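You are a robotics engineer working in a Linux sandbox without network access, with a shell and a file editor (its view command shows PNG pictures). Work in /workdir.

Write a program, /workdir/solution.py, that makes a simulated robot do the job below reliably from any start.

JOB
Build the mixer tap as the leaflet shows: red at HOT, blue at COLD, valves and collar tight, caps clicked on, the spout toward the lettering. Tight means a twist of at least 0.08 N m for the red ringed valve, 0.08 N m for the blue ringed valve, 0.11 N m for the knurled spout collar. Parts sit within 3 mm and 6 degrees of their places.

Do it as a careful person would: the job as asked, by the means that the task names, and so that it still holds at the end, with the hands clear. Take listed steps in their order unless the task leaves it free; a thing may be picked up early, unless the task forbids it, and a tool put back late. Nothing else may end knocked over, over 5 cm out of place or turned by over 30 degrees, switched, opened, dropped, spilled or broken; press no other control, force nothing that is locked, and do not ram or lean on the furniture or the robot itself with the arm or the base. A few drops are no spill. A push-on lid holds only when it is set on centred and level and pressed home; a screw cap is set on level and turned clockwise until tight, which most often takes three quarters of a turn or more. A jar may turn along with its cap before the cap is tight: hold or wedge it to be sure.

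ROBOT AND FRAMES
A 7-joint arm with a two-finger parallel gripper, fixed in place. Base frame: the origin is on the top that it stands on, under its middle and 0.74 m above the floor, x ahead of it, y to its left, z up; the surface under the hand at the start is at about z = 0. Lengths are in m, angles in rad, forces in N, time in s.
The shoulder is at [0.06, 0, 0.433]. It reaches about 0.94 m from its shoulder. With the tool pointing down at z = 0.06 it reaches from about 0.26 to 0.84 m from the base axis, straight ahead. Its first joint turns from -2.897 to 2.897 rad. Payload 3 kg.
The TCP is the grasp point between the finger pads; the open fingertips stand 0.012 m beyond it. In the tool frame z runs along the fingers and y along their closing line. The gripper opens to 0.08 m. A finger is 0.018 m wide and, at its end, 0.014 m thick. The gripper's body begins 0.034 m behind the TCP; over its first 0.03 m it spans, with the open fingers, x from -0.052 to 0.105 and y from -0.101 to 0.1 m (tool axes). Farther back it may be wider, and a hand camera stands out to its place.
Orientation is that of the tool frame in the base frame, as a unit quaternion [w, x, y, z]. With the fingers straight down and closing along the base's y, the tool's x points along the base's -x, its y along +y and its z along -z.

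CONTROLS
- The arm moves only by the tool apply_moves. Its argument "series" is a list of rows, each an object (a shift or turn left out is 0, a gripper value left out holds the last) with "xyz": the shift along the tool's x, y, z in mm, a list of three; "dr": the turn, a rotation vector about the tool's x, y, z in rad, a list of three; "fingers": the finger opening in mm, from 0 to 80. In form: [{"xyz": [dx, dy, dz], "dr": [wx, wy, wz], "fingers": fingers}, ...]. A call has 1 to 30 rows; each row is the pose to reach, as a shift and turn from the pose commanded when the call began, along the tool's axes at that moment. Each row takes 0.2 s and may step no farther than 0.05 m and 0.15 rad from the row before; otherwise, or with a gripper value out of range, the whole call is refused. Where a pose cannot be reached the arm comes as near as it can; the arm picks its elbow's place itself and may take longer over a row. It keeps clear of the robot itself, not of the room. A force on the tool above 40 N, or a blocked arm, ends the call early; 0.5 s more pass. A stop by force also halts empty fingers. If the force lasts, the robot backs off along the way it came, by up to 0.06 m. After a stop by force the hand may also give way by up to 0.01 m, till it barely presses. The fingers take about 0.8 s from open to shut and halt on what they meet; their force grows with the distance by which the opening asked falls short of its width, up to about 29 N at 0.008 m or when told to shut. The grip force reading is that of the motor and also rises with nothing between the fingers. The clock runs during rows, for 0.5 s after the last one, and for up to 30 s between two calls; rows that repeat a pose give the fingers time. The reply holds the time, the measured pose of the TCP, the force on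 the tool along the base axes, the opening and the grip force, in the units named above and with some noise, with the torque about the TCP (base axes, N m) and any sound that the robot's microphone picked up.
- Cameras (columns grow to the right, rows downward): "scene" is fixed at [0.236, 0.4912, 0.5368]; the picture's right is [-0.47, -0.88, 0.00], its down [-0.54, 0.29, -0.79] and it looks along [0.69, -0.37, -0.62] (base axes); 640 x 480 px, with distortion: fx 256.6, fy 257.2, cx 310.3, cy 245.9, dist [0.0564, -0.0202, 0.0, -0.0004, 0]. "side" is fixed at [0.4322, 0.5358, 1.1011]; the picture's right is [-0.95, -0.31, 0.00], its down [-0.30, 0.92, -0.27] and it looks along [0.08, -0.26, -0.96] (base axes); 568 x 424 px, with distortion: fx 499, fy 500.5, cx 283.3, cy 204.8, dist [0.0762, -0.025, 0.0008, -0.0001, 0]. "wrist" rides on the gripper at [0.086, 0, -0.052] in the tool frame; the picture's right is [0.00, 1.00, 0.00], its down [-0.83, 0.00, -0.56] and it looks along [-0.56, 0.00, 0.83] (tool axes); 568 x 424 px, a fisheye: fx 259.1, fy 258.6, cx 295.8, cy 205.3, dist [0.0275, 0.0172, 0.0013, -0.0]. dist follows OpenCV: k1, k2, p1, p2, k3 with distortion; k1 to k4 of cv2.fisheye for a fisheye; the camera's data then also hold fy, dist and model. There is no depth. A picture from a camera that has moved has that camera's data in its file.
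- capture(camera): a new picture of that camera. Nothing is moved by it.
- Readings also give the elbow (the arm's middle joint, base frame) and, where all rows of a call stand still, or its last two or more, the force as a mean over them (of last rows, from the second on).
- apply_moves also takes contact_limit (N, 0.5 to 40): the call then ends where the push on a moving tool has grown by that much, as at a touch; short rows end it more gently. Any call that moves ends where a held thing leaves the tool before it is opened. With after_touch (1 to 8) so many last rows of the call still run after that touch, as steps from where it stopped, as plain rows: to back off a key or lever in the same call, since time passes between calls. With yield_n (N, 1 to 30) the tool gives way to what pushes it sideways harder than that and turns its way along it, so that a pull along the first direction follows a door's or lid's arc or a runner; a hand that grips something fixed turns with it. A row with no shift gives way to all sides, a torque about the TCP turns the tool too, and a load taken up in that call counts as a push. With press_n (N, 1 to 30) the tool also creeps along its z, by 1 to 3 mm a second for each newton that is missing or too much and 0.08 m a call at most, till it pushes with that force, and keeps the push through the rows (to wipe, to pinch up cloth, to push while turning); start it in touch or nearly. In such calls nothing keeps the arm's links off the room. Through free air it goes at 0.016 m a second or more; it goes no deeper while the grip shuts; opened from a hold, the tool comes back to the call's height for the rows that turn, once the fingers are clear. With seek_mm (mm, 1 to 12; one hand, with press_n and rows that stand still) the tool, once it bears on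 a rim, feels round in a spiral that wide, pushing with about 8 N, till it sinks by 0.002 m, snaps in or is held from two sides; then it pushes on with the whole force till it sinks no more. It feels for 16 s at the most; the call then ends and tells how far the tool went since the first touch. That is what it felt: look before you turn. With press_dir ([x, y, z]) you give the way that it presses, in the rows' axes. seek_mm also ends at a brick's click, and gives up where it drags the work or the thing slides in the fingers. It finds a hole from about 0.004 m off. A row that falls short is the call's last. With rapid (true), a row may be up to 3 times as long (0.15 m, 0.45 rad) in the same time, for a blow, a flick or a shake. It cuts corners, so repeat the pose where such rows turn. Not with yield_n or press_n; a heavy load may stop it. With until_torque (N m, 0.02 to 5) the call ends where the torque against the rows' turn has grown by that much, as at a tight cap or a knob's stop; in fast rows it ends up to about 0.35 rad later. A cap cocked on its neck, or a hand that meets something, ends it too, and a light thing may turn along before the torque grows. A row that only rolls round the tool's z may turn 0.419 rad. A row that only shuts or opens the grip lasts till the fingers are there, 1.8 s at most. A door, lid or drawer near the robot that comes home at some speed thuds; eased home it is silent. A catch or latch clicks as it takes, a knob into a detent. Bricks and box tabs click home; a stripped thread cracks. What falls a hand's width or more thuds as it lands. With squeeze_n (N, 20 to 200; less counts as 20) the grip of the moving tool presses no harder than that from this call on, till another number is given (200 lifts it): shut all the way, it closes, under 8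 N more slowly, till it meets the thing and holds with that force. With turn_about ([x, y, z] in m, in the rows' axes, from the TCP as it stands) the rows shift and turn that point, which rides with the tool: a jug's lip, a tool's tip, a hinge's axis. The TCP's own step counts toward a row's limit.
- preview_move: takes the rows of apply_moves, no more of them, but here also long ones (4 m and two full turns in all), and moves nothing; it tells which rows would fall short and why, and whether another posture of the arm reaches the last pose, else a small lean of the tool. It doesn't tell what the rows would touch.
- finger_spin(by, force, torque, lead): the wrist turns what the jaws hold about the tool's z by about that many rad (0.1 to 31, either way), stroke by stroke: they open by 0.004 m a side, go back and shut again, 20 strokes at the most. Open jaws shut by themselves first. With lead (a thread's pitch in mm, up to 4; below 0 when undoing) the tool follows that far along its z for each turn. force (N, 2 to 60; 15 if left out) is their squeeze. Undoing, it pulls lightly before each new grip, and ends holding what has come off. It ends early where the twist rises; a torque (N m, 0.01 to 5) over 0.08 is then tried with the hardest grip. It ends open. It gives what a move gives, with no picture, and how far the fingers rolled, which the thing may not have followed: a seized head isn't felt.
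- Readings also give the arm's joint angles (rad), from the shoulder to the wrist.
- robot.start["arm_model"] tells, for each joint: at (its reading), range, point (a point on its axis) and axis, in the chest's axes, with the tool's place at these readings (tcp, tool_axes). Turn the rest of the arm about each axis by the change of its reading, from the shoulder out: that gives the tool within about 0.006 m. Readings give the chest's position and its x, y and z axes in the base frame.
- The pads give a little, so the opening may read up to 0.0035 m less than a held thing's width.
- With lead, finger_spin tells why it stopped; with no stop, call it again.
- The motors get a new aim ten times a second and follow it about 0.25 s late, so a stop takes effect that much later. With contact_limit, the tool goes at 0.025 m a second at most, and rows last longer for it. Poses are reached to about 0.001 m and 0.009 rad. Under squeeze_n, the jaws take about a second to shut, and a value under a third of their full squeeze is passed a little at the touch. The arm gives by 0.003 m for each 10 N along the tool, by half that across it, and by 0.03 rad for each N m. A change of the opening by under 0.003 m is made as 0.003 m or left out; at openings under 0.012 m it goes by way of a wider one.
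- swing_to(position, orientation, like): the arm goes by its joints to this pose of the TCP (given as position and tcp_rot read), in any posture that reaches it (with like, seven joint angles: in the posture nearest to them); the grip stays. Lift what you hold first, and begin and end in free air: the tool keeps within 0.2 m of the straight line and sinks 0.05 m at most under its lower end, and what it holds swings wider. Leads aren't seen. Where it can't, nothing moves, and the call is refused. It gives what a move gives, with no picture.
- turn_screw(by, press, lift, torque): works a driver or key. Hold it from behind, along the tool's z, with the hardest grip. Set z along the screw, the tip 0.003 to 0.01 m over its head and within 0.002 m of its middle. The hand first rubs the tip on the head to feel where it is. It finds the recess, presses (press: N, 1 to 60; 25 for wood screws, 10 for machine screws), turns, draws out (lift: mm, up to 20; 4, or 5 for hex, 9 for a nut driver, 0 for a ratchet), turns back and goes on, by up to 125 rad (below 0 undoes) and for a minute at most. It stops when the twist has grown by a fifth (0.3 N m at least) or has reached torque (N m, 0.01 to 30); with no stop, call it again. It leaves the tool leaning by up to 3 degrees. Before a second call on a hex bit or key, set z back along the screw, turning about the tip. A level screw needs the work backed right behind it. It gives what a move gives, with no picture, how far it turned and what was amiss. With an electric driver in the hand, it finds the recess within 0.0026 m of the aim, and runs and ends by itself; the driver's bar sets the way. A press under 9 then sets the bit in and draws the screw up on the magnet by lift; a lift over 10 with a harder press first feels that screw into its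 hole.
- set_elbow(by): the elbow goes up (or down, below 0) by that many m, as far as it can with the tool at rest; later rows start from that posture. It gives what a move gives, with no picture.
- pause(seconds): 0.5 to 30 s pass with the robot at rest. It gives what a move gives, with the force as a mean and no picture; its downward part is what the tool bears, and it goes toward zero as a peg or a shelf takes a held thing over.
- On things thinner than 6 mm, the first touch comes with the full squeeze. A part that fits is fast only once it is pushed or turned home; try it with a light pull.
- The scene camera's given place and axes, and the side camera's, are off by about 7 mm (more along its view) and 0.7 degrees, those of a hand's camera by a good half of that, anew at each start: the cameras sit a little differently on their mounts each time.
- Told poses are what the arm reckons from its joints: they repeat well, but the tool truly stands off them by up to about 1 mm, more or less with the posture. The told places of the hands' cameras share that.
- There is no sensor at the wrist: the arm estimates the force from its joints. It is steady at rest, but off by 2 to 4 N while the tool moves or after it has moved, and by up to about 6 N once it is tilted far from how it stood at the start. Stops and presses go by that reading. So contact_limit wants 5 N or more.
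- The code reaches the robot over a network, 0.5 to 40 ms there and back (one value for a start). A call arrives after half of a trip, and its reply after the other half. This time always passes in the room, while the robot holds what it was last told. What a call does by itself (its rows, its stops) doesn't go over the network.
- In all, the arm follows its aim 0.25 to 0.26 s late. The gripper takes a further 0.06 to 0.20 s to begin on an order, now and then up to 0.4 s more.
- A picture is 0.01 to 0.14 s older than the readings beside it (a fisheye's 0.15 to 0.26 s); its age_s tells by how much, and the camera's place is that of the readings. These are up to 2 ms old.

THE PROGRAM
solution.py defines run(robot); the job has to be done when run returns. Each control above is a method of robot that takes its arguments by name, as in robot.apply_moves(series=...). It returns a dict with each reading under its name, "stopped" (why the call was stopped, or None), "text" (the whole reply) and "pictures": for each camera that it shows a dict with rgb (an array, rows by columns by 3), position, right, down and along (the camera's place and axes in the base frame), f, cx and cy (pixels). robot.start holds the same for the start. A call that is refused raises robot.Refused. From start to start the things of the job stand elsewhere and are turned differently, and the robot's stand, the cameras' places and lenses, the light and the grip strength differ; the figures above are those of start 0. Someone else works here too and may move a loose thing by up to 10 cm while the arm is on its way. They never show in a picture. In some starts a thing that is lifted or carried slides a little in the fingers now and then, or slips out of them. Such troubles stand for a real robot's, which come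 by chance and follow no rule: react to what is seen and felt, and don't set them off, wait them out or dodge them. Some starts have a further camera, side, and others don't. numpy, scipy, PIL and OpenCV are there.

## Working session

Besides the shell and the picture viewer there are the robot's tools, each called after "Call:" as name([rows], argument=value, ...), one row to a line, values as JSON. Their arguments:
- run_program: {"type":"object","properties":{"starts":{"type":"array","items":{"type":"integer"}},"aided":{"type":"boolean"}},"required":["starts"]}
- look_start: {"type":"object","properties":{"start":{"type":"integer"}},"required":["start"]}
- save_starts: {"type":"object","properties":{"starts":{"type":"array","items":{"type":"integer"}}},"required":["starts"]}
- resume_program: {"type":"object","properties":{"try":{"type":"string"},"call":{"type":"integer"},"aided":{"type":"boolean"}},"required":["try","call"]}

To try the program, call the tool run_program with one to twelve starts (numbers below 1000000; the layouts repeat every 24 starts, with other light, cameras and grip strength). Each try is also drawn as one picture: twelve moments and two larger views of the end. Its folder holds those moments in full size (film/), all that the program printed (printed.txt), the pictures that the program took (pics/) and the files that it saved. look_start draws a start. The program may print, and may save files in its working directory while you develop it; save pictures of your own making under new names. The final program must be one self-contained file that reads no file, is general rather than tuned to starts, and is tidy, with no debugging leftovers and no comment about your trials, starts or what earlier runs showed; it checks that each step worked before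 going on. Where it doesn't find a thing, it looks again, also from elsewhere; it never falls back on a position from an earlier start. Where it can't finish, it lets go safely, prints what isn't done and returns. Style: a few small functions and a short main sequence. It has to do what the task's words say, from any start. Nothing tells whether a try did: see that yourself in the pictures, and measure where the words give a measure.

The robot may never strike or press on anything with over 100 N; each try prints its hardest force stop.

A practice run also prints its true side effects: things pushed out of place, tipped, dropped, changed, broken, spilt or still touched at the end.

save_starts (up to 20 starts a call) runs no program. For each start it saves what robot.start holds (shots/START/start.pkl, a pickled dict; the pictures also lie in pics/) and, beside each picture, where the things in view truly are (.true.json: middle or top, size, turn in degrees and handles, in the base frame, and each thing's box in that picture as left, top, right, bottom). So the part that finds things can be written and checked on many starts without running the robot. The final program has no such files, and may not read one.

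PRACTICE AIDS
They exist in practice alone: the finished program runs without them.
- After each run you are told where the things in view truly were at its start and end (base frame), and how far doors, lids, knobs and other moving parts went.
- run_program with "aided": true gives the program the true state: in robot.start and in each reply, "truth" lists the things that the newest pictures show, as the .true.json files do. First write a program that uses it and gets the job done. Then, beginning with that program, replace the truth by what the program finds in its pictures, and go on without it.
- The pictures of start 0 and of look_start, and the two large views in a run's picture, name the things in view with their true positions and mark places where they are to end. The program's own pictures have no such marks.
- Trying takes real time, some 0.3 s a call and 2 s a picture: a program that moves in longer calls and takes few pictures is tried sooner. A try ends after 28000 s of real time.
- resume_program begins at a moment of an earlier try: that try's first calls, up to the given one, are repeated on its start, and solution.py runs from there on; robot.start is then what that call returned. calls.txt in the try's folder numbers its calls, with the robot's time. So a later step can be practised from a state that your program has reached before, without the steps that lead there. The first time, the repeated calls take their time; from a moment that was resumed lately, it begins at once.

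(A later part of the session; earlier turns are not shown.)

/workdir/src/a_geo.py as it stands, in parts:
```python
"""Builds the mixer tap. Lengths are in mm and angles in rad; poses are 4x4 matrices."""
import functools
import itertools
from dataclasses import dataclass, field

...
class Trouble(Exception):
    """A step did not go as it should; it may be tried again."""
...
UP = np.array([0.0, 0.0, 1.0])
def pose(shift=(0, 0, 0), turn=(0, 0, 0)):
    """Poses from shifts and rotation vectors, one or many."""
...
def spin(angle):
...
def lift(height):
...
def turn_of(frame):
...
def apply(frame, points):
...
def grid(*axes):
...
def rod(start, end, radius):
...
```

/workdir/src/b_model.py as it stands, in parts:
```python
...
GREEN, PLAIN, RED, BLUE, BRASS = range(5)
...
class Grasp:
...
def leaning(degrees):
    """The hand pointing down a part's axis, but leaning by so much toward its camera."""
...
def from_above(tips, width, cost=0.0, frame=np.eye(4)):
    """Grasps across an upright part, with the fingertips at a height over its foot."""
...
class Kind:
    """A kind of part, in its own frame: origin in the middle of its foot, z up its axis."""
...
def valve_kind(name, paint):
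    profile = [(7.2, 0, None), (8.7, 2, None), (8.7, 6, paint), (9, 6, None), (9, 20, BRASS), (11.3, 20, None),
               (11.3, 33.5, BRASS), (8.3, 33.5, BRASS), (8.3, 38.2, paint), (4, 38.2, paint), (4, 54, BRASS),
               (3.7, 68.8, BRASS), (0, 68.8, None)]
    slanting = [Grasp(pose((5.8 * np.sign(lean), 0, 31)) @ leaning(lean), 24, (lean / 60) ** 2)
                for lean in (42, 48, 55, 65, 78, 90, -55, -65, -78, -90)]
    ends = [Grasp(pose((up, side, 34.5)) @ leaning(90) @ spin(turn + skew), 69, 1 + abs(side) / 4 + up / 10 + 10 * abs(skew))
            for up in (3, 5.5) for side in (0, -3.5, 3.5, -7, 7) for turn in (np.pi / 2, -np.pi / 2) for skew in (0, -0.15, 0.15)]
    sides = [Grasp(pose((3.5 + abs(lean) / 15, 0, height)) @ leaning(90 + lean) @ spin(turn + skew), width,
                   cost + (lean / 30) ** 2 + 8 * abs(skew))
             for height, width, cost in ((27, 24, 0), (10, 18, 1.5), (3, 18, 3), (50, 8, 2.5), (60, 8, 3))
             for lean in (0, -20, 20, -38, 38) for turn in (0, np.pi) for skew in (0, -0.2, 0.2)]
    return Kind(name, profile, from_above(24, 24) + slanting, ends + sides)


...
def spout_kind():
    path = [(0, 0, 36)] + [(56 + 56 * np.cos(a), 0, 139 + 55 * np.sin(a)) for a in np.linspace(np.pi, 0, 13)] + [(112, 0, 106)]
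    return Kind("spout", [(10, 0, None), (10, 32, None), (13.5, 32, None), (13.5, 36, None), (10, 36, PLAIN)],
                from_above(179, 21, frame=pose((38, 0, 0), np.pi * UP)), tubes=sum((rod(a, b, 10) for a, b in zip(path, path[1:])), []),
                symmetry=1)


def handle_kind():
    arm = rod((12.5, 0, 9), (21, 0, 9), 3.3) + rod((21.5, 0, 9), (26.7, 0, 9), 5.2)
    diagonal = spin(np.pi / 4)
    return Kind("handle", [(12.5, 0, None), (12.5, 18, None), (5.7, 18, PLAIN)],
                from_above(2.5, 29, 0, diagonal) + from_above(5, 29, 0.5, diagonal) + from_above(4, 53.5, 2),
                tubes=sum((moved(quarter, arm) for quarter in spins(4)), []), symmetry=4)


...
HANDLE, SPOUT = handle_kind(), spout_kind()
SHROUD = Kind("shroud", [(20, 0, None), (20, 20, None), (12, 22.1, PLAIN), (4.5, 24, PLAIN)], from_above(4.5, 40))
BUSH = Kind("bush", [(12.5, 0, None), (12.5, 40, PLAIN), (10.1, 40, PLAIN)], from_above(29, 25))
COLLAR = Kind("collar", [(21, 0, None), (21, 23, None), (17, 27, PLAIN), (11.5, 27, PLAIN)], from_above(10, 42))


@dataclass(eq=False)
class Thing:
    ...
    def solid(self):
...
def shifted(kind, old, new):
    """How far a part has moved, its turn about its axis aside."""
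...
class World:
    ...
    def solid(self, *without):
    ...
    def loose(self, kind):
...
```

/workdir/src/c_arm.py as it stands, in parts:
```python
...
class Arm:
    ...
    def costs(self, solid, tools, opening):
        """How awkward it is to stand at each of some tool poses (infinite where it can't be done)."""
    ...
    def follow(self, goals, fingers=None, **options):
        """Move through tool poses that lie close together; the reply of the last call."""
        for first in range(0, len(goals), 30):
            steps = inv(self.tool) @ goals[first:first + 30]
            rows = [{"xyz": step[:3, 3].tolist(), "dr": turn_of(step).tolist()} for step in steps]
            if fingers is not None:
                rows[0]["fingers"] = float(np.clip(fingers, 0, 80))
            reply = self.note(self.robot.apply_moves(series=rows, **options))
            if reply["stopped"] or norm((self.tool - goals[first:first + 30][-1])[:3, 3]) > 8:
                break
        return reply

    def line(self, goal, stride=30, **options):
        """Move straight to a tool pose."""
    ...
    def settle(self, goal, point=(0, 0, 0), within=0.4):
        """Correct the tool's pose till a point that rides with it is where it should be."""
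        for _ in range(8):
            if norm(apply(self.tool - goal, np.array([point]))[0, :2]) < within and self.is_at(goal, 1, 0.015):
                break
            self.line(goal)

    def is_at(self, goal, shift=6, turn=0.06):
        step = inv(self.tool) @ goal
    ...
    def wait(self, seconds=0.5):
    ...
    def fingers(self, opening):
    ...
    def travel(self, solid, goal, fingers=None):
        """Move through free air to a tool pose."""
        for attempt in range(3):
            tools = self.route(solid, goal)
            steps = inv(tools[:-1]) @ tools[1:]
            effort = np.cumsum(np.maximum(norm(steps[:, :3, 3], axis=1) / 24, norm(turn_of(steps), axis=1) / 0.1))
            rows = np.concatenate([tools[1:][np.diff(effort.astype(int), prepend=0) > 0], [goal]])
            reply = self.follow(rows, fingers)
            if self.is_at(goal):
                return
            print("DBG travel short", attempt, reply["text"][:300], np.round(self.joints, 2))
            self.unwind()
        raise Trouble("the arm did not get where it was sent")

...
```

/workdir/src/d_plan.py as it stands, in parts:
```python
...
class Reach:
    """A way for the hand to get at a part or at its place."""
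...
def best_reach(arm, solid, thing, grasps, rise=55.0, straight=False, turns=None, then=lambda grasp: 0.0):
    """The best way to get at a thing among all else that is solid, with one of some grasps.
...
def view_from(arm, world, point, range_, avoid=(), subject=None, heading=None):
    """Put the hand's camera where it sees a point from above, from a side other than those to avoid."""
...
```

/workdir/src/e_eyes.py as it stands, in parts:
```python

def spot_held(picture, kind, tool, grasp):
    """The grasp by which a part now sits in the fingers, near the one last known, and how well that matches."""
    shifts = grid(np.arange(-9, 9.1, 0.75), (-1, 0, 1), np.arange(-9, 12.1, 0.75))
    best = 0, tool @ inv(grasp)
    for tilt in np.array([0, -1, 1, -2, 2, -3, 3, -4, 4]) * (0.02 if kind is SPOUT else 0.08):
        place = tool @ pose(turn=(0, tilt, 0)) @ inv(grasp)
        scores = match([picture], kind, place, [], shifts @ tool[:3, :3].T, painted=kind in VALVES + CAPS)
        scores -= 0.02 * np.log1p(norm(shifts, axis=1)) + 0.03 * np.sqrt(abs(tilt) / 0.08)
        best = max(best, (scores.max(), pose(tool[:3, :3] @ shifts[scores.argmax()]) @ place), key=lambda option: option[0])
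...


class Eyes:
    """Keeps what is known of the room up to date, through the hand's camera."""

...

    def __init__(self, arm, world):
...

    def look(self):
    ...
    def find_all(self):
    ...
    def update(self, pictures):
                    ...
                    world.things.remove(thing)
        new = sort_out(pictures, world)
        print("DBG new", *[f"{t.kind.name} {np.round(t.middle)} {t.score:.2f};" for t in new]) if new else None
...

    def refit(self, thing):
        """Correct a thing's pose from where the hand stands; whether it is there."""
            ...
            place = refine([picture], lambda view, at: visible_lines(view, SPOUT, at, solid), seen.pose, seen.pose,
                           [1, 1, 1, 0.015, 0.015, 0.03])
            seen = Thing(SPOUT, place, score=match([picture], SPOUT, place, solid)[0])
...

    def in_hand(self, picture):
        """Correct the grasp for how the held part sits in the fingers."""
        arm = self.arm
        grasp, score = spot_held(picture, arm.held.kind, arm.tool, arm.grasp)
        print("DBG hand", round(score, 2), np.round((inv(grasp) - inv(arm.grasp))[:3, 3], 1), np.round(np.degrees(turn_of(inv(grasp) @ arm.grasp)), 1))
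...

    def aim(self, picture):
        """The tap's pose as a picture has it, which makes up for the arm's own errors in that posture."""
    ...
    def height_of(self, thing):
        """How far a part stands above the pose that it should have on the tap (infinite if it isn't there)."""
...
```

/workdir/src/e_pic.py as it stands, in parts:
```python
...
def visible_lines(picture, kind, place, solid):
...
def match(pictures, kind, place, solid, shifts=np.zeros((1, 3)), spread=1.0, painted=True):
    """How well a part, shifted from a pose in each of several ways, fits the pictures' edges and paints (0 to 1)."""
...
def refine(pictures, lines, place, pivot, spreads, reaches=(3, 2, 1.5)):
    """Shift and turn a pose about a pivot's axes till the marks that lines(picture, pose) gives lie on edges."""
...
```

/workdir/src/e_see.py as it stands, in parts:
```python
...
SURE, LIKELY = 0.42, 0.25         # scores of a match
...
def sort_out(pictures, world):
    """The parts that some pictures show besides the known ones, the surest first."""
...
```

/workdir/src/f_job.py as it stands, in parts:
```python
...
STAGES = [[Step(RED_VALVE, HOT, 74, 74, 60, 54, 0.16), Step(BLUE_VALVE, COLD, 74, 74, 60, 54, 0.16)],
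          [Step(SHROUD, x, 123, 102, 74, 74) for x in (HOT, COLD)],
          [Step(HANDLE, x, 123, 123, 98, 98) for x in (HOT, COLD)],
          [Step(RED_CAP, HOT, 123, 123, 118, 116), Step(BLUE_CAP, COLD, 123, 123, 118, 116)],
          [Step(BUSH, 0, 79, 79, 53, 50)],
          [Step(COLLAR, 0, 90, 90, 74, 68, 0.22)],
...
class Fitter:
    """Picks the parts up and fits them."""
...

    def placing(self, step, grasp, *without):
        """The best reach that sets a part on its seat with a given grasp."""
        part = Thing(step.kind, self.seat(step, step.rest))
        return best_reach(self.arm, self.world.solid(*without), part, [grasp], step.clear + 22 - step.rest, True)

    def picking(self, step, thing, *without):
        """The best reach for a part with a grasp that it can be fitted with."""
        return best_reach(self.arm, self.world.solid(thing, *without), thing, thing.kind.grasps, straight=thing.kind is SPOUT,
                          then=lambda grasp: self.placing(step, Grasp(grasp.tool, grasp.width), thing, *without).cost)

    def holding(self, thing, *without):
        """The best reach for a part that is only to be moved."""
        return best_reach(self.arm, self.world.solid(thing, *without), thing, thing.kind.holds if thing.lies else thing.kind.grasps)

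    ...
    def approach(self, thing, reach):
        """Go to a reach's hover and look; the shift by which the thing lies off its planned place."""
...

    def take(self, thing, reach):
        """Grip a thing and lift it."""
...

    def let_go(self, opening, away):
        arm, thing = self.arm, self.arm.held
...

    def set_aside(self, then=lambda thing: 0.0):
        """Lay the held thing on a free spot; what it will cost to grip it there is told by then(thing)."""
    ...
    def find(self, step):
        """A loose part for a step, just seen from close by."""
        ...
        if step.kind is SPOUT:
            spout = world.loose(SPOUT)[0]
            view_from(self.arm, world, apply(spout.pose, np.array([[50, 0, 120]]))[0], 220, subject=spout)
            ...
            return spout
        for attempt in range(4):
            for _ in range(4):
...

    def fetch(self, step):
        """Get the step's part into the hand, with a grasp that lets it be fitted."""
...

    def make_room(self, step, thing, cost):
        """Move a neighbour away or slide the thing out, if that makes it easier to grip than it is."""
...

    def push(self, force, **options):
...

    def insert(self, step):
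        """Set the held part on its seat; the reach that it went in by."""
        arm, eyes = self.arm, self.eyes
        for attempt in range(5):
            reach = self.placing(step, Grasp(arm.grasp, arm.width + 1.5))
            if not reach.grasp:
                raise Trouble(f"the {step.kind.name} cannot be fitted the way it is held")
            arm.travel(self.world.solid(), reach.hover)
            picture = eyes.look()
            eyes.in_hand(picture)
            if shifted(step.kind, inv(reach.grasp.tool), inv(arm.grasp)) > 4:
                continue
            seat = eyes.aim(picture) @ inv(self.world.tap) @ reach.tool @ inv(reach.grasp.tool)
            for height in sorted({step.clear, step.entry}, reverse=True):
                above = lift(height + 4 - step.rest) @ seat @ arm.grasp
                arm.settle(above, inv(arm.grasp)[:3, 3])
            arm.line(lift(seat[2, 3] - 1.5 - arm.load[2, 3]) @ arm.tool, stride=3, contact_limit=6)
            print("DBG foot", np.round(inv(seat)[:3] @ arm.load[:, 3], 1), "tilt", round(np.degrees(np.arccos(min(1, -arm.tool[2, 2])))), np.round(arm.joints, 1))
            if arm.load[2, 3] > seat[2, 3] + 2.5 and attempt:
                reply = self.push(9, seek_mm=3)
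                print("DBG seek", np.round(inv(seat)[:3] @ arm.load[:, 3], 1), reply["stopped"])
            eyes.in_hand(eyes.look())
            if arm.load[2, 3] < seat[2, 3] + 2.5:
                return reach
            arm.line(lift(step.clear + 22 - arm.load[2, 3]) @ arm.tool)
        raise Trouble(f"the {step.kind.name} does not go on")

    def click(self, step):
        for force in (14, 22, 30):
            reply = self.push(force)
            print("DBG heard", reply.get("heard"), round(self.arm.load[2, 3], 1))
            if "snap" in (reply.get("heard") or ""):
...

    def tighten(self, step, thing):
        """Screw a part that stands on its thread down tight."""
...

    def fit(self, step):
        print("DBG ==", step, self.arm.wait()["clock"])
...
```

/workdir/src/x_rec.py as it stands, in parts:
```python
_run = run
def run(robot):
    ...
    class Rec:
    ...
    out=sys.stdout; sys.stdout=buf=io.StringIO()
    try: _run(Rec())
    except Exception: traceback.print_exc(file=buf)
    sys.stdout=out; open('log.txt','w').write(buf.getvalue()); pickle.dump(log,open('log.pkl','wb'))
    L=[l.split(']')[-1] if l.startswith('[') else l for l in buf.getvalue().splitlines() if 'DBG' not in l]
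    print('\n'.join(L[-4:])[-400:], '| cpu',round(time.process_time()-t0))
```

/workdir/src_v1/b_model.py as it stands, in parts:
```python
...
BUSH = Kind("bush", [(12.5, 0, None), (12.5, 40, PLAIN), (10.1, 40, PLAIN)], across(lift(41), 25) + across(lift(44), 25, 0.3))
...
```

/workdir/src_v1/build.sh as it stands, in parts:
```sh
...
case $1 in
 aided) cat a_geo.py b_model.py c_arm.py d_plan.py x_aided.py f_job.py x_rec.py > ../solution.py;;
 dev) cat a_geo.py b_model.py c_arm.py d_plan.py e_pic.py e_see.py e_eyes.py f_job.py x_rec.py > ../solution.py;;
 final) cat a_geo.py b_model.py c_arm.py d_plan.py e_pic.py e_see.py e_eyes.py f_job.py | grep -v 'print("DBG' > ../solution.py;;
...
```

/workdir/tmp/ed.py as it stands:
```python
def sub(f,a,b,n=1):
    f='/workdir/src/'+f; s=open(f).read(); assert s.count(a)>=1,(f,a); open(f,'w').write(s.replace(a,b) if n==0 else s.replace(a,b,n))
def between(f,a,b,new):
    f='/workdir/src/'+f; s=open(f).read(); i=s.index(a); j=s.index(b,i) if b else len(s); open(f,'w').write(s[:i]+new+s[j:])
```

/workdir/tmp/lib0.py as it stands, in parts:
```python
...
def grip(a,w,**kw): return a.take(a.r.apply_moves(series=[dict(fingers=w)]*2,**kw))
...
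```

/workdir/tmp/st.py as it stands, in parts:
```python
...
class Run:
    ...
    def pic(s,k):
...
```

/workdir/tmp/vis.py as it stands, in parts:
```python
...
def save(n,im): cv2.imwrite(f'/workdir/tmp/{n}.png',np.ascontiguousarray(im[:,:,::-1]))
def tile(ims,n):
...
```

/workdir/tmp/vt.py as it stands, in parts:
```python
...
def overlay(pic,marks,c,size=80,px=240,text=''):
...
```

```bash
cd /workdir/tmp && python3 - <<'EOF'
from ed import *
sub('c_arm.py','''            if reply["stopped"] or norm((self.tool''','''            if any(word in (reply["stopped"] or "") for word in ("passed its limit", "blocked")):
                raise Trouble("the hand met something")
            if reply["stopped"] or norm((self.tool''')
sub('c_arm.py','''                break
            self.line(goal)
''','''                break
            if self.line(goal, contact_limit=12)["stopped"]:
                break
''')
sub('c_arm.py','reply["text"][:300]','reply["stopped"], reply.get("out of reach"), np.round(inv(self.tool) @ goal, 2)[:3, 3]')
# model
sub('b_model.py','''    return Kind(name, profile, from_above(24, 24) + slanting, ends + sides)''','''    shoulders = [Grasp(pose((16.8, side, 19.1)) @ leaning(90) @ spin(turn), 38.2, 3.5 + abs(side) / 4)
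                 for side in (0, -3.5, 3.5) for turn in (np.pi / 2, -np.pi / 2)]
    return Kind(name, profile, from_above(24, 24) + slanting, ends + sides + shoulders)''')
between('b_model.py','    return Kind("spout"','def handle_kind','''    grasps = from_above(179, 21, frame=pose((38, 0, 0), np.pi * UP))
    return Kind("spout", [(10, 0, None), (10, 32, None), (13.5, 32, None), (13.5, 36, None), (10, 36, PLAIN)],
                grasps, grasps + from_above(179, 21, frame=pose((38, 0, 0))),
                tubes=sum((rod(a, b, 10) for a, b in zip(path, path[1:])), []), symmetry=1)


''')
# eyes
between('e_eyes.py','def spot_held','class Eyes','''def spot_held(picture, kind, tool, grasp, solid):
    """The grasp by which a part now sits in the fingers, near the one last known, and how well that matches."""
    if kind is SPOUT:
        shifts, tilts, spreads = np.zeros((1, 3)), np.arange(-0.12, 0.121, 0.005), [0.5, 0.5, 0.5, 0.02, 0.01, 0.01]
    else:
        shifts = grid(np.arange(-9, 9.1, 0.75), (-1, 0, 1), np.arange(-9, 12.1, 0.75))
        tilts, spreads = np.arange(-0.32, 0.33, 0.08), [1, 1, 1, 0.01, 0.015, 0.01]
    best, painted = (-1, None), kind in VALVES + CAPS
    for tilt in tilts:
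        place = tool @ pose(turn=(0, tilt, 0)) @ inv(grasp)
        scores = match([picture], kind, place, solid, shifts @ tool[:3, :3].T, painted=painted)
        scores -= 0.03 * np.log1p(norm(shifts, axis=1)) + (0.1 * abs(tilt) if kind is SPOUT else 0.15 * np.sqrt(abs(tilt)))
        best = max(best, (scores.max(), pose(tool[:3, :3] @ shifts[scores.argmax()]) @ place), key=lambda option: option[0])
    place = refine([picture], lambda view, at: visible_lines(view, kind, at, solid), best[1], tool, spreads)
    return inv(place) @ tool, match([picture], kind, place, solid, painted=painted)[0]


''')
sub('e_eyes.py','spot_held(picture, arm.held.kind, arm.tool, arm.grasp)','spot_held(picture, arm.held.kind, arm.tool, arm.grasp, self.world.solid())')
between('e_eyes.py','        new = sort_out(pictures, world)','    def refit','''        for thing in sort_out(pictures, world):
            if thing.score > SURE or sum(other.kind is thing.kind for other in world.things) < (2 if thing.kind in PAIRS else 1):
                print("DBG new", thing.kind.name, np.round(thing.middle), round(thing.score, 2))
                world.things.append(thing)

''')
sub('b_model.py','''from_above(10, 42))
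''','''from_above(10, 42))
PAIRS = SHROUD, HANDLE
''')
EOF
sed -i 's/g,sc=spot_held(p,kind,st\[.tool.\],st\[.grasp.\])/g,sc=spot_held(p,kind,st["tool"],st["grasp"],R.fitter(k).world.solid())/' t6.py
python3 t6.py 023_start48 | cut -c1-130; python3 t6.py 023_start51 spout;  python3 t6.py 023_start51 bush
```

```text
13 blue valve take sc 0.64 true tilt 90 prior 90.5 new 90.6 err prior [-0.   0.2 -0.2] new [ 2.   0.4 -1.2]
14 blue valve set_aside sc 0.68 true tilt 90 prior 90.0 new 90.1 err prior [ 1.4  0.4 -1.2] new [-0.7 -0.4 -0.3]
17 blue valve take sc 0.62 true tilt 90 prior 89.9 new 89.6 err prior [-1.7 -1.3  0. ] new [-1.4 -1.  -0. ]
18 blue valve insert sc 0.65 true tilt 0 prior 0.2 new 0.1 err prior [-0.2 -0.6  1. ] new [ 0.2 -0.5 -0. ]
19 blue valve insert sc 0.66 true tilt 0 prior 0.1 new 0.3 err prior [ 0.  -0.6 -0.1] new [ 0.5 -0.5  0.1]
20 blue valve insert sc 0.63 true tilt 0 prior 0.2 new 0.2 err prior [ 1.   0.3 -0.5] new [ 1.1  0.4 -0.6]
21 blue valve insert sc 0.65 true tilt 0 prior 0.1 new 0.4 err prior [ 0.8 -0.8 -0.3] new [ 0.7 -0.7 -0.3]
26 red valve take sc 0.63 true tilt 90 prior 90.0 new 89.9 err prior [ 0.   1.2 -0.3] new [ 0.1  0.2 -1. ]
27 red valve set_aside sc 0.64 true tilt 90 prior 89.5 new 89.6 err prior [ 0.9 -0.  -0.5] new [0.3 0.8 0.3]
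30 red valve take sc 0.64 true tilt 90 prior 89.7 new 90.3 err prior [-1.8  0.6  0.8] new [-1.9  0.7  0.2]
31 red valve insert sc 0.63 true tilt 1 prior 0.2 new 0.1 err prior [-0.2  0.4  0.2] new [ 0.9 -0.5  0.4]
32 red valve insert sc 0.60 true tilt 0 prior 0.2 new 0.7 err prior [ 0.6 -0.2 -0.7] new [ 0.  -0.3 -0.4]
37 shroud take sc 0.60 true tilt 1 prior 0.5 new 0.2 err prior [-0.7 -0.5  0.5] new [-0.5 -0.2  0.3]
38 shroud insert sc 0.54 true tilt 1 prior 0.1 new 1.2 err prior [-0.7  0.3  0.4] new [-0.1 -0.2 -0.7]
39 shroud insert sc 0.56 true tilt 1 prior 0.2 new 0.2 err prior [-0.4 -0.  -0.4] new [ 0.2 -0.  -0.5]
40 shroud insert sc 0.56 true tilt 1 prior 0.4 new 0.4 err prior [ 0.5 -0.1 -0.9] new [ 0.2 -0.1 -0.9]
41 shroud insert sc 0.46 true tilt 0 prior 0.3 new 0.3 err prior [-0.2 -0.4 -0.5] new [-0.4 -0.2 -0.6]
45 shroud take sc 0.66 true tilt 1 prior 0.7 new 1.0 err prior [-0.2  0.1 -0.4] new [-0.3  0.1 -0.3]
46 shroud insert sc 0.65 true tilt 1 prior 0.2 new 0.2 err prior [-0.   0.4 -0.2] new [ 0.1  0.3 -0.1]
47 shroud insert sc 0.65 true tilt 0 prior 0.5 new 0.4 err prior [ 0.2 -0.1 -0.2] new [ 0.3 -0.5 -0.4]
51 handle take sc 0.57 true tilt 1 prior 0.4 new 1.0 err prior [-2.2 -0.4  0. ] new [ 0.8 -0.4  0.1]
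52 handle insert sc 0.59 true tilt 0 prior 0.3 new 0.3 err prior [ 0.3  0.3 -0.3] new [ 0.2 -0.  -0.4]
53 handle insert sc 0.56 true tilt 0 prior 0.2 new 0.4 err prior [ 0.7 -0.9  0.1] new [ 0.6 -0.6 -0.1]
57 handle take sc 0.68 true tilt 1 prior 0.5 new 0.4 err prior [-1.  -0.5 -0.4] new [-0.6  0.2 -0.6]
58 handle insert sc 0.66 true tilt 1 prior 0.3 new 0.3 err prior [ 0.1  0.4 -0.5] new [ 0.1  0.1 -0.7]
59 handle insert sc 0.57 true tilt 0 prior 0.3 new 0.5 err prior [ 0.3  0.  -0.4] new [ 0.6  0.1 -0.7]
63 blue cap take sc 0.67 true tilt 0 prior 0.3 new 0.3 err prior [ 0.1 -0.5 -0.3] new [-0.3 -0.3 -0.1]
64 blue cap insert sc 0.65 true tilt 0 prior 0.2 new 0.2 err prior [-0.1 -0.6 -0.3] new [-0.4 -0.6 -0.1]
65 blue cap insert sc 0.66 true tilt 0 prior 0.3 new 0.2 err prior [-0.  -1.1 -0.1] new [ 0.2 -0.7 -0.6]
69 red cap take sc 0.67 true tilt 1 prior 0.4 new 0.3 err prior [ 0.3 -0.7  0.4] new [-0.7 -0.3  0.5]
70 red cap insert sc 0.63 true tilt 0 prior 0.2 new 0.3 err prior [-1.7 -0.4 -0.1] new [-1.8 -0.3  0.5]
71 red cap insert sc 0.66 true tilt 0 prior 0.1 new 0.1 err prior [-1.8 -0.3  0.4] new [-0.9 -0.3  0.1]
75 bush take sc 0.61 true tilt 1 prior 1.0 new 1.0 err prior [-0.5 -0.4  0.3] new [-1.6  0.6  1.4]
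76 bush insert sc 0.67 true tilt 0 prior 0.2 new 0.4 err prior [-1.   0.1  1.6] new [-0.9 -0.4  1.8]
77 bush insert sc 0.67 true tilt 0 prior 0.1 new 0.2 err prior [-1.5 -0.2  1.3] new [-1.6 -0.3  1.2]
78 bush insert sc 0.68 true tilt 0 prior 0.2 new 0.3 err prior [-2.4 -0.3  1.1] new [-2.2 -0.4  0.9]
79 bush insert sc 0.65 true tilt 1 prior 0.3 new 0.5 err prior [-2.1 -0.2  0.8] new [-2.  -0.1  1.2]
84 collar take sc 0.75 true tilt 0 prior 0.0 new 0.3 err prior [ 0.4 -0.2 -0.5] new [ 0.  -0.3 -0.8]
85 collar insert sc 0.73 true tilt 0 prior 0.1 new 0.3 err prior [ 1.3 -0.  -0.2] new [ 0.8  0.2 -0.2]
86 collar insert sc 0.74 true tilt 0 prior 0.1 new 0.1 err prior [-0.  -0.5 -0.2] new [ 0.6 -0.1 -0. ]
91 spout take sc 0.62 true tilt 1 prior 0.8 new 0.6 err prior [52.3 -0.  19.6] new [52.3 -0.3 19.6]
92 spout insert sc 0.61 true tilt 1 prior 0.1 new 5.3 err prior [51.6 -1.6 19.8] new [42.7 -1.7 20.1]
93 spout insert sc 0.67 true tilt 5 prior 0.3 new 1.3 err prior [39.3 -2.  17.9] new [37.5 -1.3 17.8]
94 spout insert sc 0.67 true tilt 7 prior 0.3 new 0.4 err prior [37.1 -1.3 17.9] new [37.5 -1.4 18. ]
95 spout insert sc 0.67 true tilt 18 prior 2.6 new 9.5 err prior [26.3 -1.3 12.6] new [37.9 -1.2 12.7]
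116 spout take sc 0.66 true tilt 3 prior 1.7 new 1.9 err prior [56.9 -0.8  1.9] new [56.8 -0.6  1.9]
117 spout insert sc 0.64 true tilt 1 prior 0.3 new 2.3 err prior [55.6 -0.4  1.1] new [52.5 -0.9  2.3]
118 spout insert sc 0.61 true tilt 1 prior 0.3 new 0.1 err prior [54.7 -0.9  3.2] new [54.3 -1.   3.2]
103 bush take sc 0.67 true tilt 1 prior 0.5 new 0.1 err prior [-0.6  0.3  0.1] new [-2.   0.   1.6]
104 bush insert sc 0.63 true tilt 0 prior 0.2 new 0.3 err prior [-2.  -0.3  1.3] new [-2.4 -0.7  1.4]
105 bush insert sc 0.63 true tilt 1 prior 0.2 new 0.2 err prior [-1.9  0.2  1.5] new [-2.7  0.5  1.4]
```

```bash
cd /workdir/tmp && cat > t8.py <<'EOF'
from st import *
S=[]
for r,k in (('023_start48',75),('023_start51',103),('023_start52',81)):
    R=Run(r); S.append((R.log[k]['state'],R.pic(k)))
def test(kind):
    out=[]
    for st,p in S:
        load=st['tool']@inv(st['grasp'])
        new=refine([p], lambda view, at: visible_lines(view, kind, at, []), load, st['tool'], [2,2,.01,0,0,0])
        g,sc=spot_held(p,kind,st['tool'],st['grasp'],[])
        out+=[round(match([p],kind,new,[],painted=False)[0],3),np.round((inv(g)-inv(st['grasp']))[[0,2],3],1).tolist()]
    return out
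for r,ri in itertools.product((12.1,12.3,12.5),(9.7,10.1,10.5)):
    print(r,ri,*test(Kind("bush", [(r, 0, None), (r, 40, PLAIN), (ri, 40, PLAIN)],[])))
ims=[]
for st,p in S:
    load=st['tool']@inv(st['grasp']); new=refine([p], lambda view, at: visible_lines(view, BUSH, at, []), load, st['tool'], [2,2,.01,0,0,0])
    ims.append(overlay(p,apply(new,visible_lines(p,BUSH,new,[])),apply(new,np.array([[0,0,22.]]))[0],60,500))
vis.save('a',vis.tile(ims,3))
EOF
python3 t8.py
```

```text
12.1 9.7 0.612 [0.2, 0.1] 0.66 [-0.1, 0.6] 0.619 [0.1, 0.2]
12.1 10.1 0.608 [0.3, -0.0] 0.662 [-0.1, 0.6] 0.625 [0.3, -0.1]
12.1 10.5 0.601 [0.4, -0.2] 0.656 [0.3, 0.1] 0.622 [0.6, -0.6]
12.3 9.7 0.611 [-0.6, 0.6] 0.663 [-0.6, 1.0] 0.612 [-0.3, 0.4]
12.3 10.1 0.611 [-0.2, 0.3] 0.664 [-0.6, 1.0] 0.622 [-0.2, 0.2]
12.3 10.5 0.604 [-0.1, 0.1] 0.659 [-0.0, -0.1] 0.624 [0.0, -0.2]
12.5 9.7 0.603 [-1.1, 0.9] 0.636 [-1.0, 1.2] 0.603 [-0.8, 0.7]
12.5 10.1 0.608 [-1.1, 1.1] 0.642 [-1.2, 1.5] 0.617 [-0.7, 0.5]
12.5 10.5 0.605 [-0.7, 0.5] 0.639 [-0.6, 0.4] 0.625 [-0.4, 0.2]
```

View /workdir/tmp/a.png

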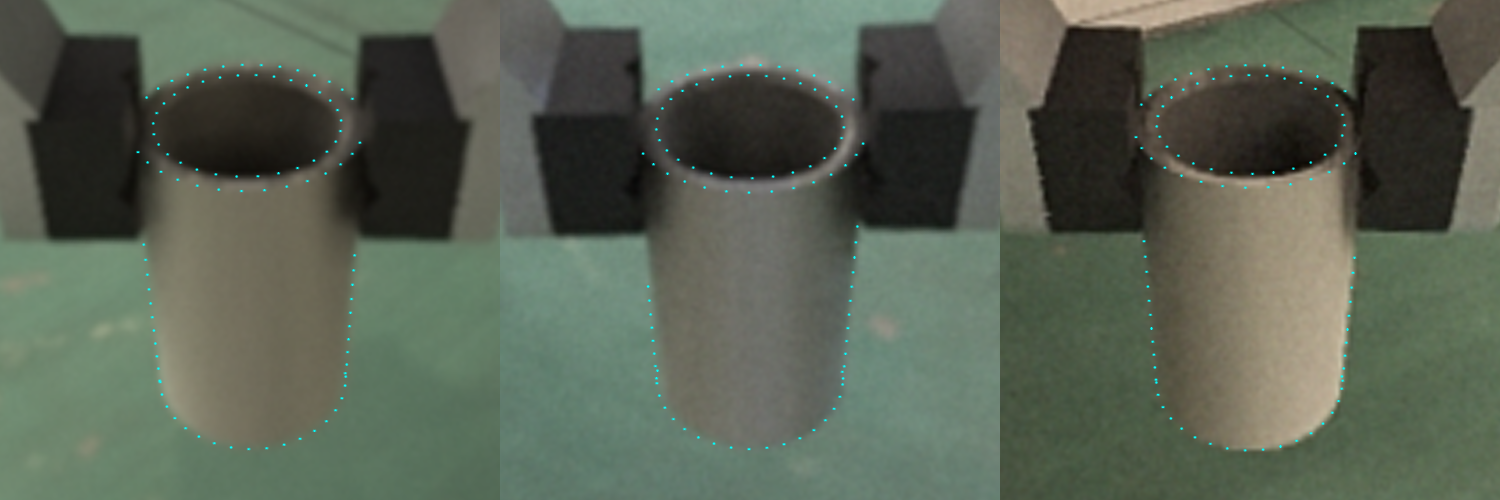

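```bash
cd /workdir/tmp && python3 - <<'EOF'
from ed import *
sub('b_model.py','[(12.5, 0, None), (12.5, 40, PLAIN), (10.1, 40, PLAIN)]','[(12.2, 0, None), (12.2, 40, PLAIN), (10.3, 40, PLAIN)]')
between('f_job.py','    def placing(','    def picking','''    def placing(self, step, grasp, *without):
        """The best reach that sets a part on its seat with a given grasp. The spout may go in askew, to be swivelled."""
        for turn in (0, 0.5, -0.5, 1, -1, 1.5, -1.5) if step.kind is SPOUT else (0,):
            part = Thing(step.kind, self.seat(step, step.rest) @ spin(turn))
            reach = best_reach(self.arm, self.world.solid(*without), part, [grasp], step.clear + 22 - step.rest, True)
            if reach.grasp:
                return replace(reach, cost=reach.cost + 6 * abs(turn))
        return Reach()

''')
sub('a_geo.py','import dataclass, field','import dataclass, field, replace')
between('f_job.py','    def take(','    def let_go','''    def grip(self, thing, reach):
        """Shut the fingers on a thing; the hover that they came from."""
        arm = self.arm
        shift = self.approach(thing, reach)
        tool, hover = shift @ reach.tool, shift @ reach.hover
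        arm.settle(hover, within=0.7)
        touched = arm.line(tool, contact_limit=9)["stopped"] and not arm.is_at(tool, 2.5)
        if not touched:
            arm.settle(tool, within=0.7)
            arm.fingers(0)
        print("DBG grip", thing.kind.name, round(arm.width, 1), reach.grasp.width, "cost", round(reach.cost, 1), "tilt", round(np.degrees(np.arccos(min(1, -arm.tool[2, 2])))), np.round(arm.joints, 1))
        if touched or abs(arm.width + 1.5 - reach.grasp.width) > 4:
            arm.fingers(reach.opening)
            arm.line(hover)
            raise Trouble(f"the fingers did not get round the {thing.kind.name}")
        arm.grasp = inv(thing.pose) @ arm.tool
        if abs(arm.grasp[2, 1]) < 0.5:
            centre = apply(inv(arm.grasp), np.array([[*reach.grasp.tool[:2, 3] * (thing.kind is SPOUT), arm.grasp[2, 3]]]))[0]
            arm.grasp = arm.grasp @ pose((0, centre[1], 0))
        arm.held, arm.held_width = thing, arm.width
        self.world.things.remove(thing)
        return hover

    def take(self, thing, reach):
        """Grip a thing and lift it."""
        hover = self.grip(thing, reach)
        self.arm.line(lift(5) @ self.arm.tool)
        self.arm.line(lift(5) @ hover)
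        self.eyes.in_hand(self.eyes.look())

''')
between('f_job.py','''            spout = world.loose(SPOUT)[0]''','        for attempt in range(4):','''            return eyes.view_spout(world.loose(SPOUT)[0])
''')
between('f_job.py','    def fetch(','    def make_room','''    def fetch(self, step, patience):
        """Get the step's part into the hand, with a grasp that lets it be fitted, by moves no costlier than the patience."""
        for _ in range(6):
            thing = self.find(step)
            pick = self.picking(step, thing)
            hold = self.holding(thing) if thing.lies else Reach()
            print("DBG plan", round(pick.cost, 1), round(hold.cost, 1))
            if pick.cost < min(hold.cost + 6, 9):
                return self.take(thing, pick)
            if hold.cost > 6 and self.make_room(step, thing, min(pick.cost, hold.cost, patience)):
                continue
            if pick.cost < min(hold.cost + 6, patience):
                return self.take(thing, pick)
            if hold.cost > patience:
                break
            self.take(thing, hold)
            self.set_aside(lambda laid: self.picking(step, laid).cost)
        raise Trouble(f"there is no room to grip the {step.kind.name}")

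''')
between('f_job.py','    def insert(','    def click','''    def insert(self, step):
        """Set the held part on its seat; the reach that it went in by."""
        arm, eyes, slender = self.arm, self.eyes, step.kind is SPOUT
        for attempt in range(5):
            reach = self.placing(step, Grasp(arm.grasp, arm.width + 1.5))
            if not reach.grasp:
                raise Trouble(f"the {step.kind.name} cannot be fitted the way it is held")
            if slender:
                eyes.in_hand_beside(reach.hover)
            arm.travel(self.world.solid(), reach.hover @ inv(reach.grasp.tool) @ arm.grasp)
            picture = eyes.look()
            if not slender:
                eyes.in_hand(picture)
            if shifted(step.kind, inv(reach.grasp.tool), inv(arm.grasp)) > (15 if slender else 4):
                continue
            seat = eyes.aim(picture) @ inv(self.world.tap) @ reach.tool @ inv(reach.grasp.tool)
            for height in sorted({step.clear, step.entry}, reverse=True):
                arm.settle(lift(height + 4 - step.rest) @ seat @ arm.grasp, inv(arm.grasp)[:3, 3])
            arm.line(lift(seat[2, 3] - (6 if slender else 1.5) - arm.load[2, 3]) @ arm.tool, stride=3, contact_limit=6)
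            print("DBG foot", np.round(inv(seat)[:3] @ arm.load[:, 3], 1), "tilt", round(np.degrees(np.arccos(min(1, -arm.tool[2, 2])))), np.round(arm.joints, 1))
            if arm.load[2, 3] > seat[2, 3] + 2.5 and attempt and not slender:
                reply = self.push(9, seek_mm=3)
                print("DBG seek", np.round(inv(seat)[:3] @ arm.load[:, 3], 1), reply["stopped"])
            if not slender:
                eyes.in_hand(eyes.look())
            if -4.5 < arm.load[2, 3] - seat[2, 3] < 2.5:
                return reach
            arm.line(lift(step.clear + 22 - arm.load[2, 3]) @ arm.tool)
        raise Trouble(f"the {step.kind.name} does not go on")

''')
between('f_job.py','    def fit(','XXXX' and None,'''    def swivel(self, step, spout):
        """Turn the seated spout till it points at the lettering."""
        arm, seat = self.arm, self.seat(step, step.home)
        for _ in range(6):
            self.eyes.view_spout(spout)
            angle = -np.arctan2(*(inv(seat) @ spout.pose)[1::-1, 0])
            print("DBG swivel", round(np.degrees(angle), 1), np.round(inv(seat)[:3] @ spout.pose[:, 3], 1), np.round(np.degrees(turn_of(inv(seat) @ spout.pose)), 1))
            if abs(angle) < 0.04:
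                return
            solid, arc = self.world.solid(spout), seat @ spin(np.linspace(0, np.clip(angle, -0.8, 0.8), 12)) @ inv(seat)
            reach = best_reach(arm, solid, spout, SPOUT.holds, straight=True,
                               then=lambda grasp: arm.costs(solid, arc @ spout.pose @ grasp.tool, 36).max())
            if not reach.grasp:
                break
            self.grip(spout, reach)
            arm.follow(arc @ arm.tool)
            self.let_go(reach.opening, lift(40) @ arm.tool)
        raise Trouble("the spout does not point at the lettering")

    def fit(self, step, patience):
        print("DBG ==", step, self.arm.wait()["clock"])
        self.fetch(step, patience)
        reach = self.insert(step)
        if step.kind in CAPS:
            self.click(step)
        thing = self.let_go(reach.opening, lift(20 * (step.kind in VALVES)) @ reach.hover)
        thing.pose, thing.fitted = reach.tool @ inv(reach.grasp.tool), True
        if step.kind is SPOUT:
            return self.swivel(step, thing)
        if step.torque:
            self.tighten(step, thing)
        thing.pose = lift(step.home - step.rest) @ thing.pose
        proud = self.eyes.height_of(thing)
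        if proud > 2.2:
            thing.pose, thing.fitted = lift(min(proud, 15)) @ thing.pose, False
            raise Trouble(f"the {step} is not home")

    def recover(self):
        """Get the hand empty and clear."""
        if self.arm.held:
            self.set_aside()
        self.arm.fingers(min(self.arm.width + 14, 80))
        self.arm.line(lift(30) @ self.arm.tool)

    def build(self, todo):
        """Do the steps of one stage, the one whose part is easiest to get at first."""
        todo.sort(key=lambda step: min((self.holding(thing).cost for thing in self.world.loose(step.kind)), default=np.inf))
        failures = 0
        while todo:
            try:
                if failures:
                    self.recover()
                self.fit(todo[0], patience=12 if failures < 2 else 40)
                todo.pop(0)
                failures = 0
            except Trouble as trouble:
                failures += 1
                if failures == 8:
                    raise
                print("Trying again:", trouble)
                todo.reverse()


def run(robot):
    fitter, stages = Fitter(robot), [list(stage) for stage in STAGES]
    try:
        fitter.eyes.find_all()
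        for stage in stages:
            fitter.build(stage)
        print("The tap is built.")
    except Trouble as trouble:
        print(f"Stopped: {trouble}. Not done:", ", ".join(str(step) for stage in stages for step in stage))
        with contextlib.suppress(Trouble):
            fitter.recover()
''')
sub('a_geo.py','import functools','import contextlib\nimport functools')
sub('f_job.py','thing.kind.holds if thing.lies else thing.kind.grasps)','thing.kind.holds if thing.lies else thing.kind.grasps)')
sub('e_eyes.py','[1, 1, 1, 0.015, 0.015, 0.03])','[1, 1, 1, 0.015, 0.03, 0.03])')
sub('e_eyes.py','''    def in_hand(self''','''    def view_spout(self, spout):
        view_from(self.arm, self.world, apply(spout.pose, np.array([[50, 0, 120]]))[0], 220, subject=spout)
        if not self.refit(spout):
            raise Trouble("the spout is not where it was")
        return spout

    def in_hand_beside(self, hover):
        """Correct the grasp near a hover, where the bare table is behind the held part."""
        solid = self.world.solid()
        tools = pose(np.array([(0, -110, 0), (0, -90, 0), (0, 90, 0), (-45, -40, 25), (45, -40, 25)]) @ self.world.tap[:3, :3].T) @ hover
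        self.arm.travel(solid, tools[np.argmin(self.arm.costs(solid, tools, self.arm.width) + np.arange(len(tools)))])
        self.in_hand(self.look())

    def in_hand(self''')
# recorder: truth summary at the end
sub('x_rec.py',"""    try: _run(Rec())
    except Exception: traceback.print_exc(file=buf)
""","""    try: _run(Rec())
    except Exception: traceback.print_exc(file=buf)
    try:
        o=robot.capture(camera='scene'); print('DBG end',[(t['name'].split()[-1],t['tilt'],t['yaw'],round(1000*t['foot_top_z'][0])) for t in o.get('truth') or []])
    except Exception: pass
""")
EOF
cd ../src && ./build.sh dev
```

```text
1542 ../solution.py
```

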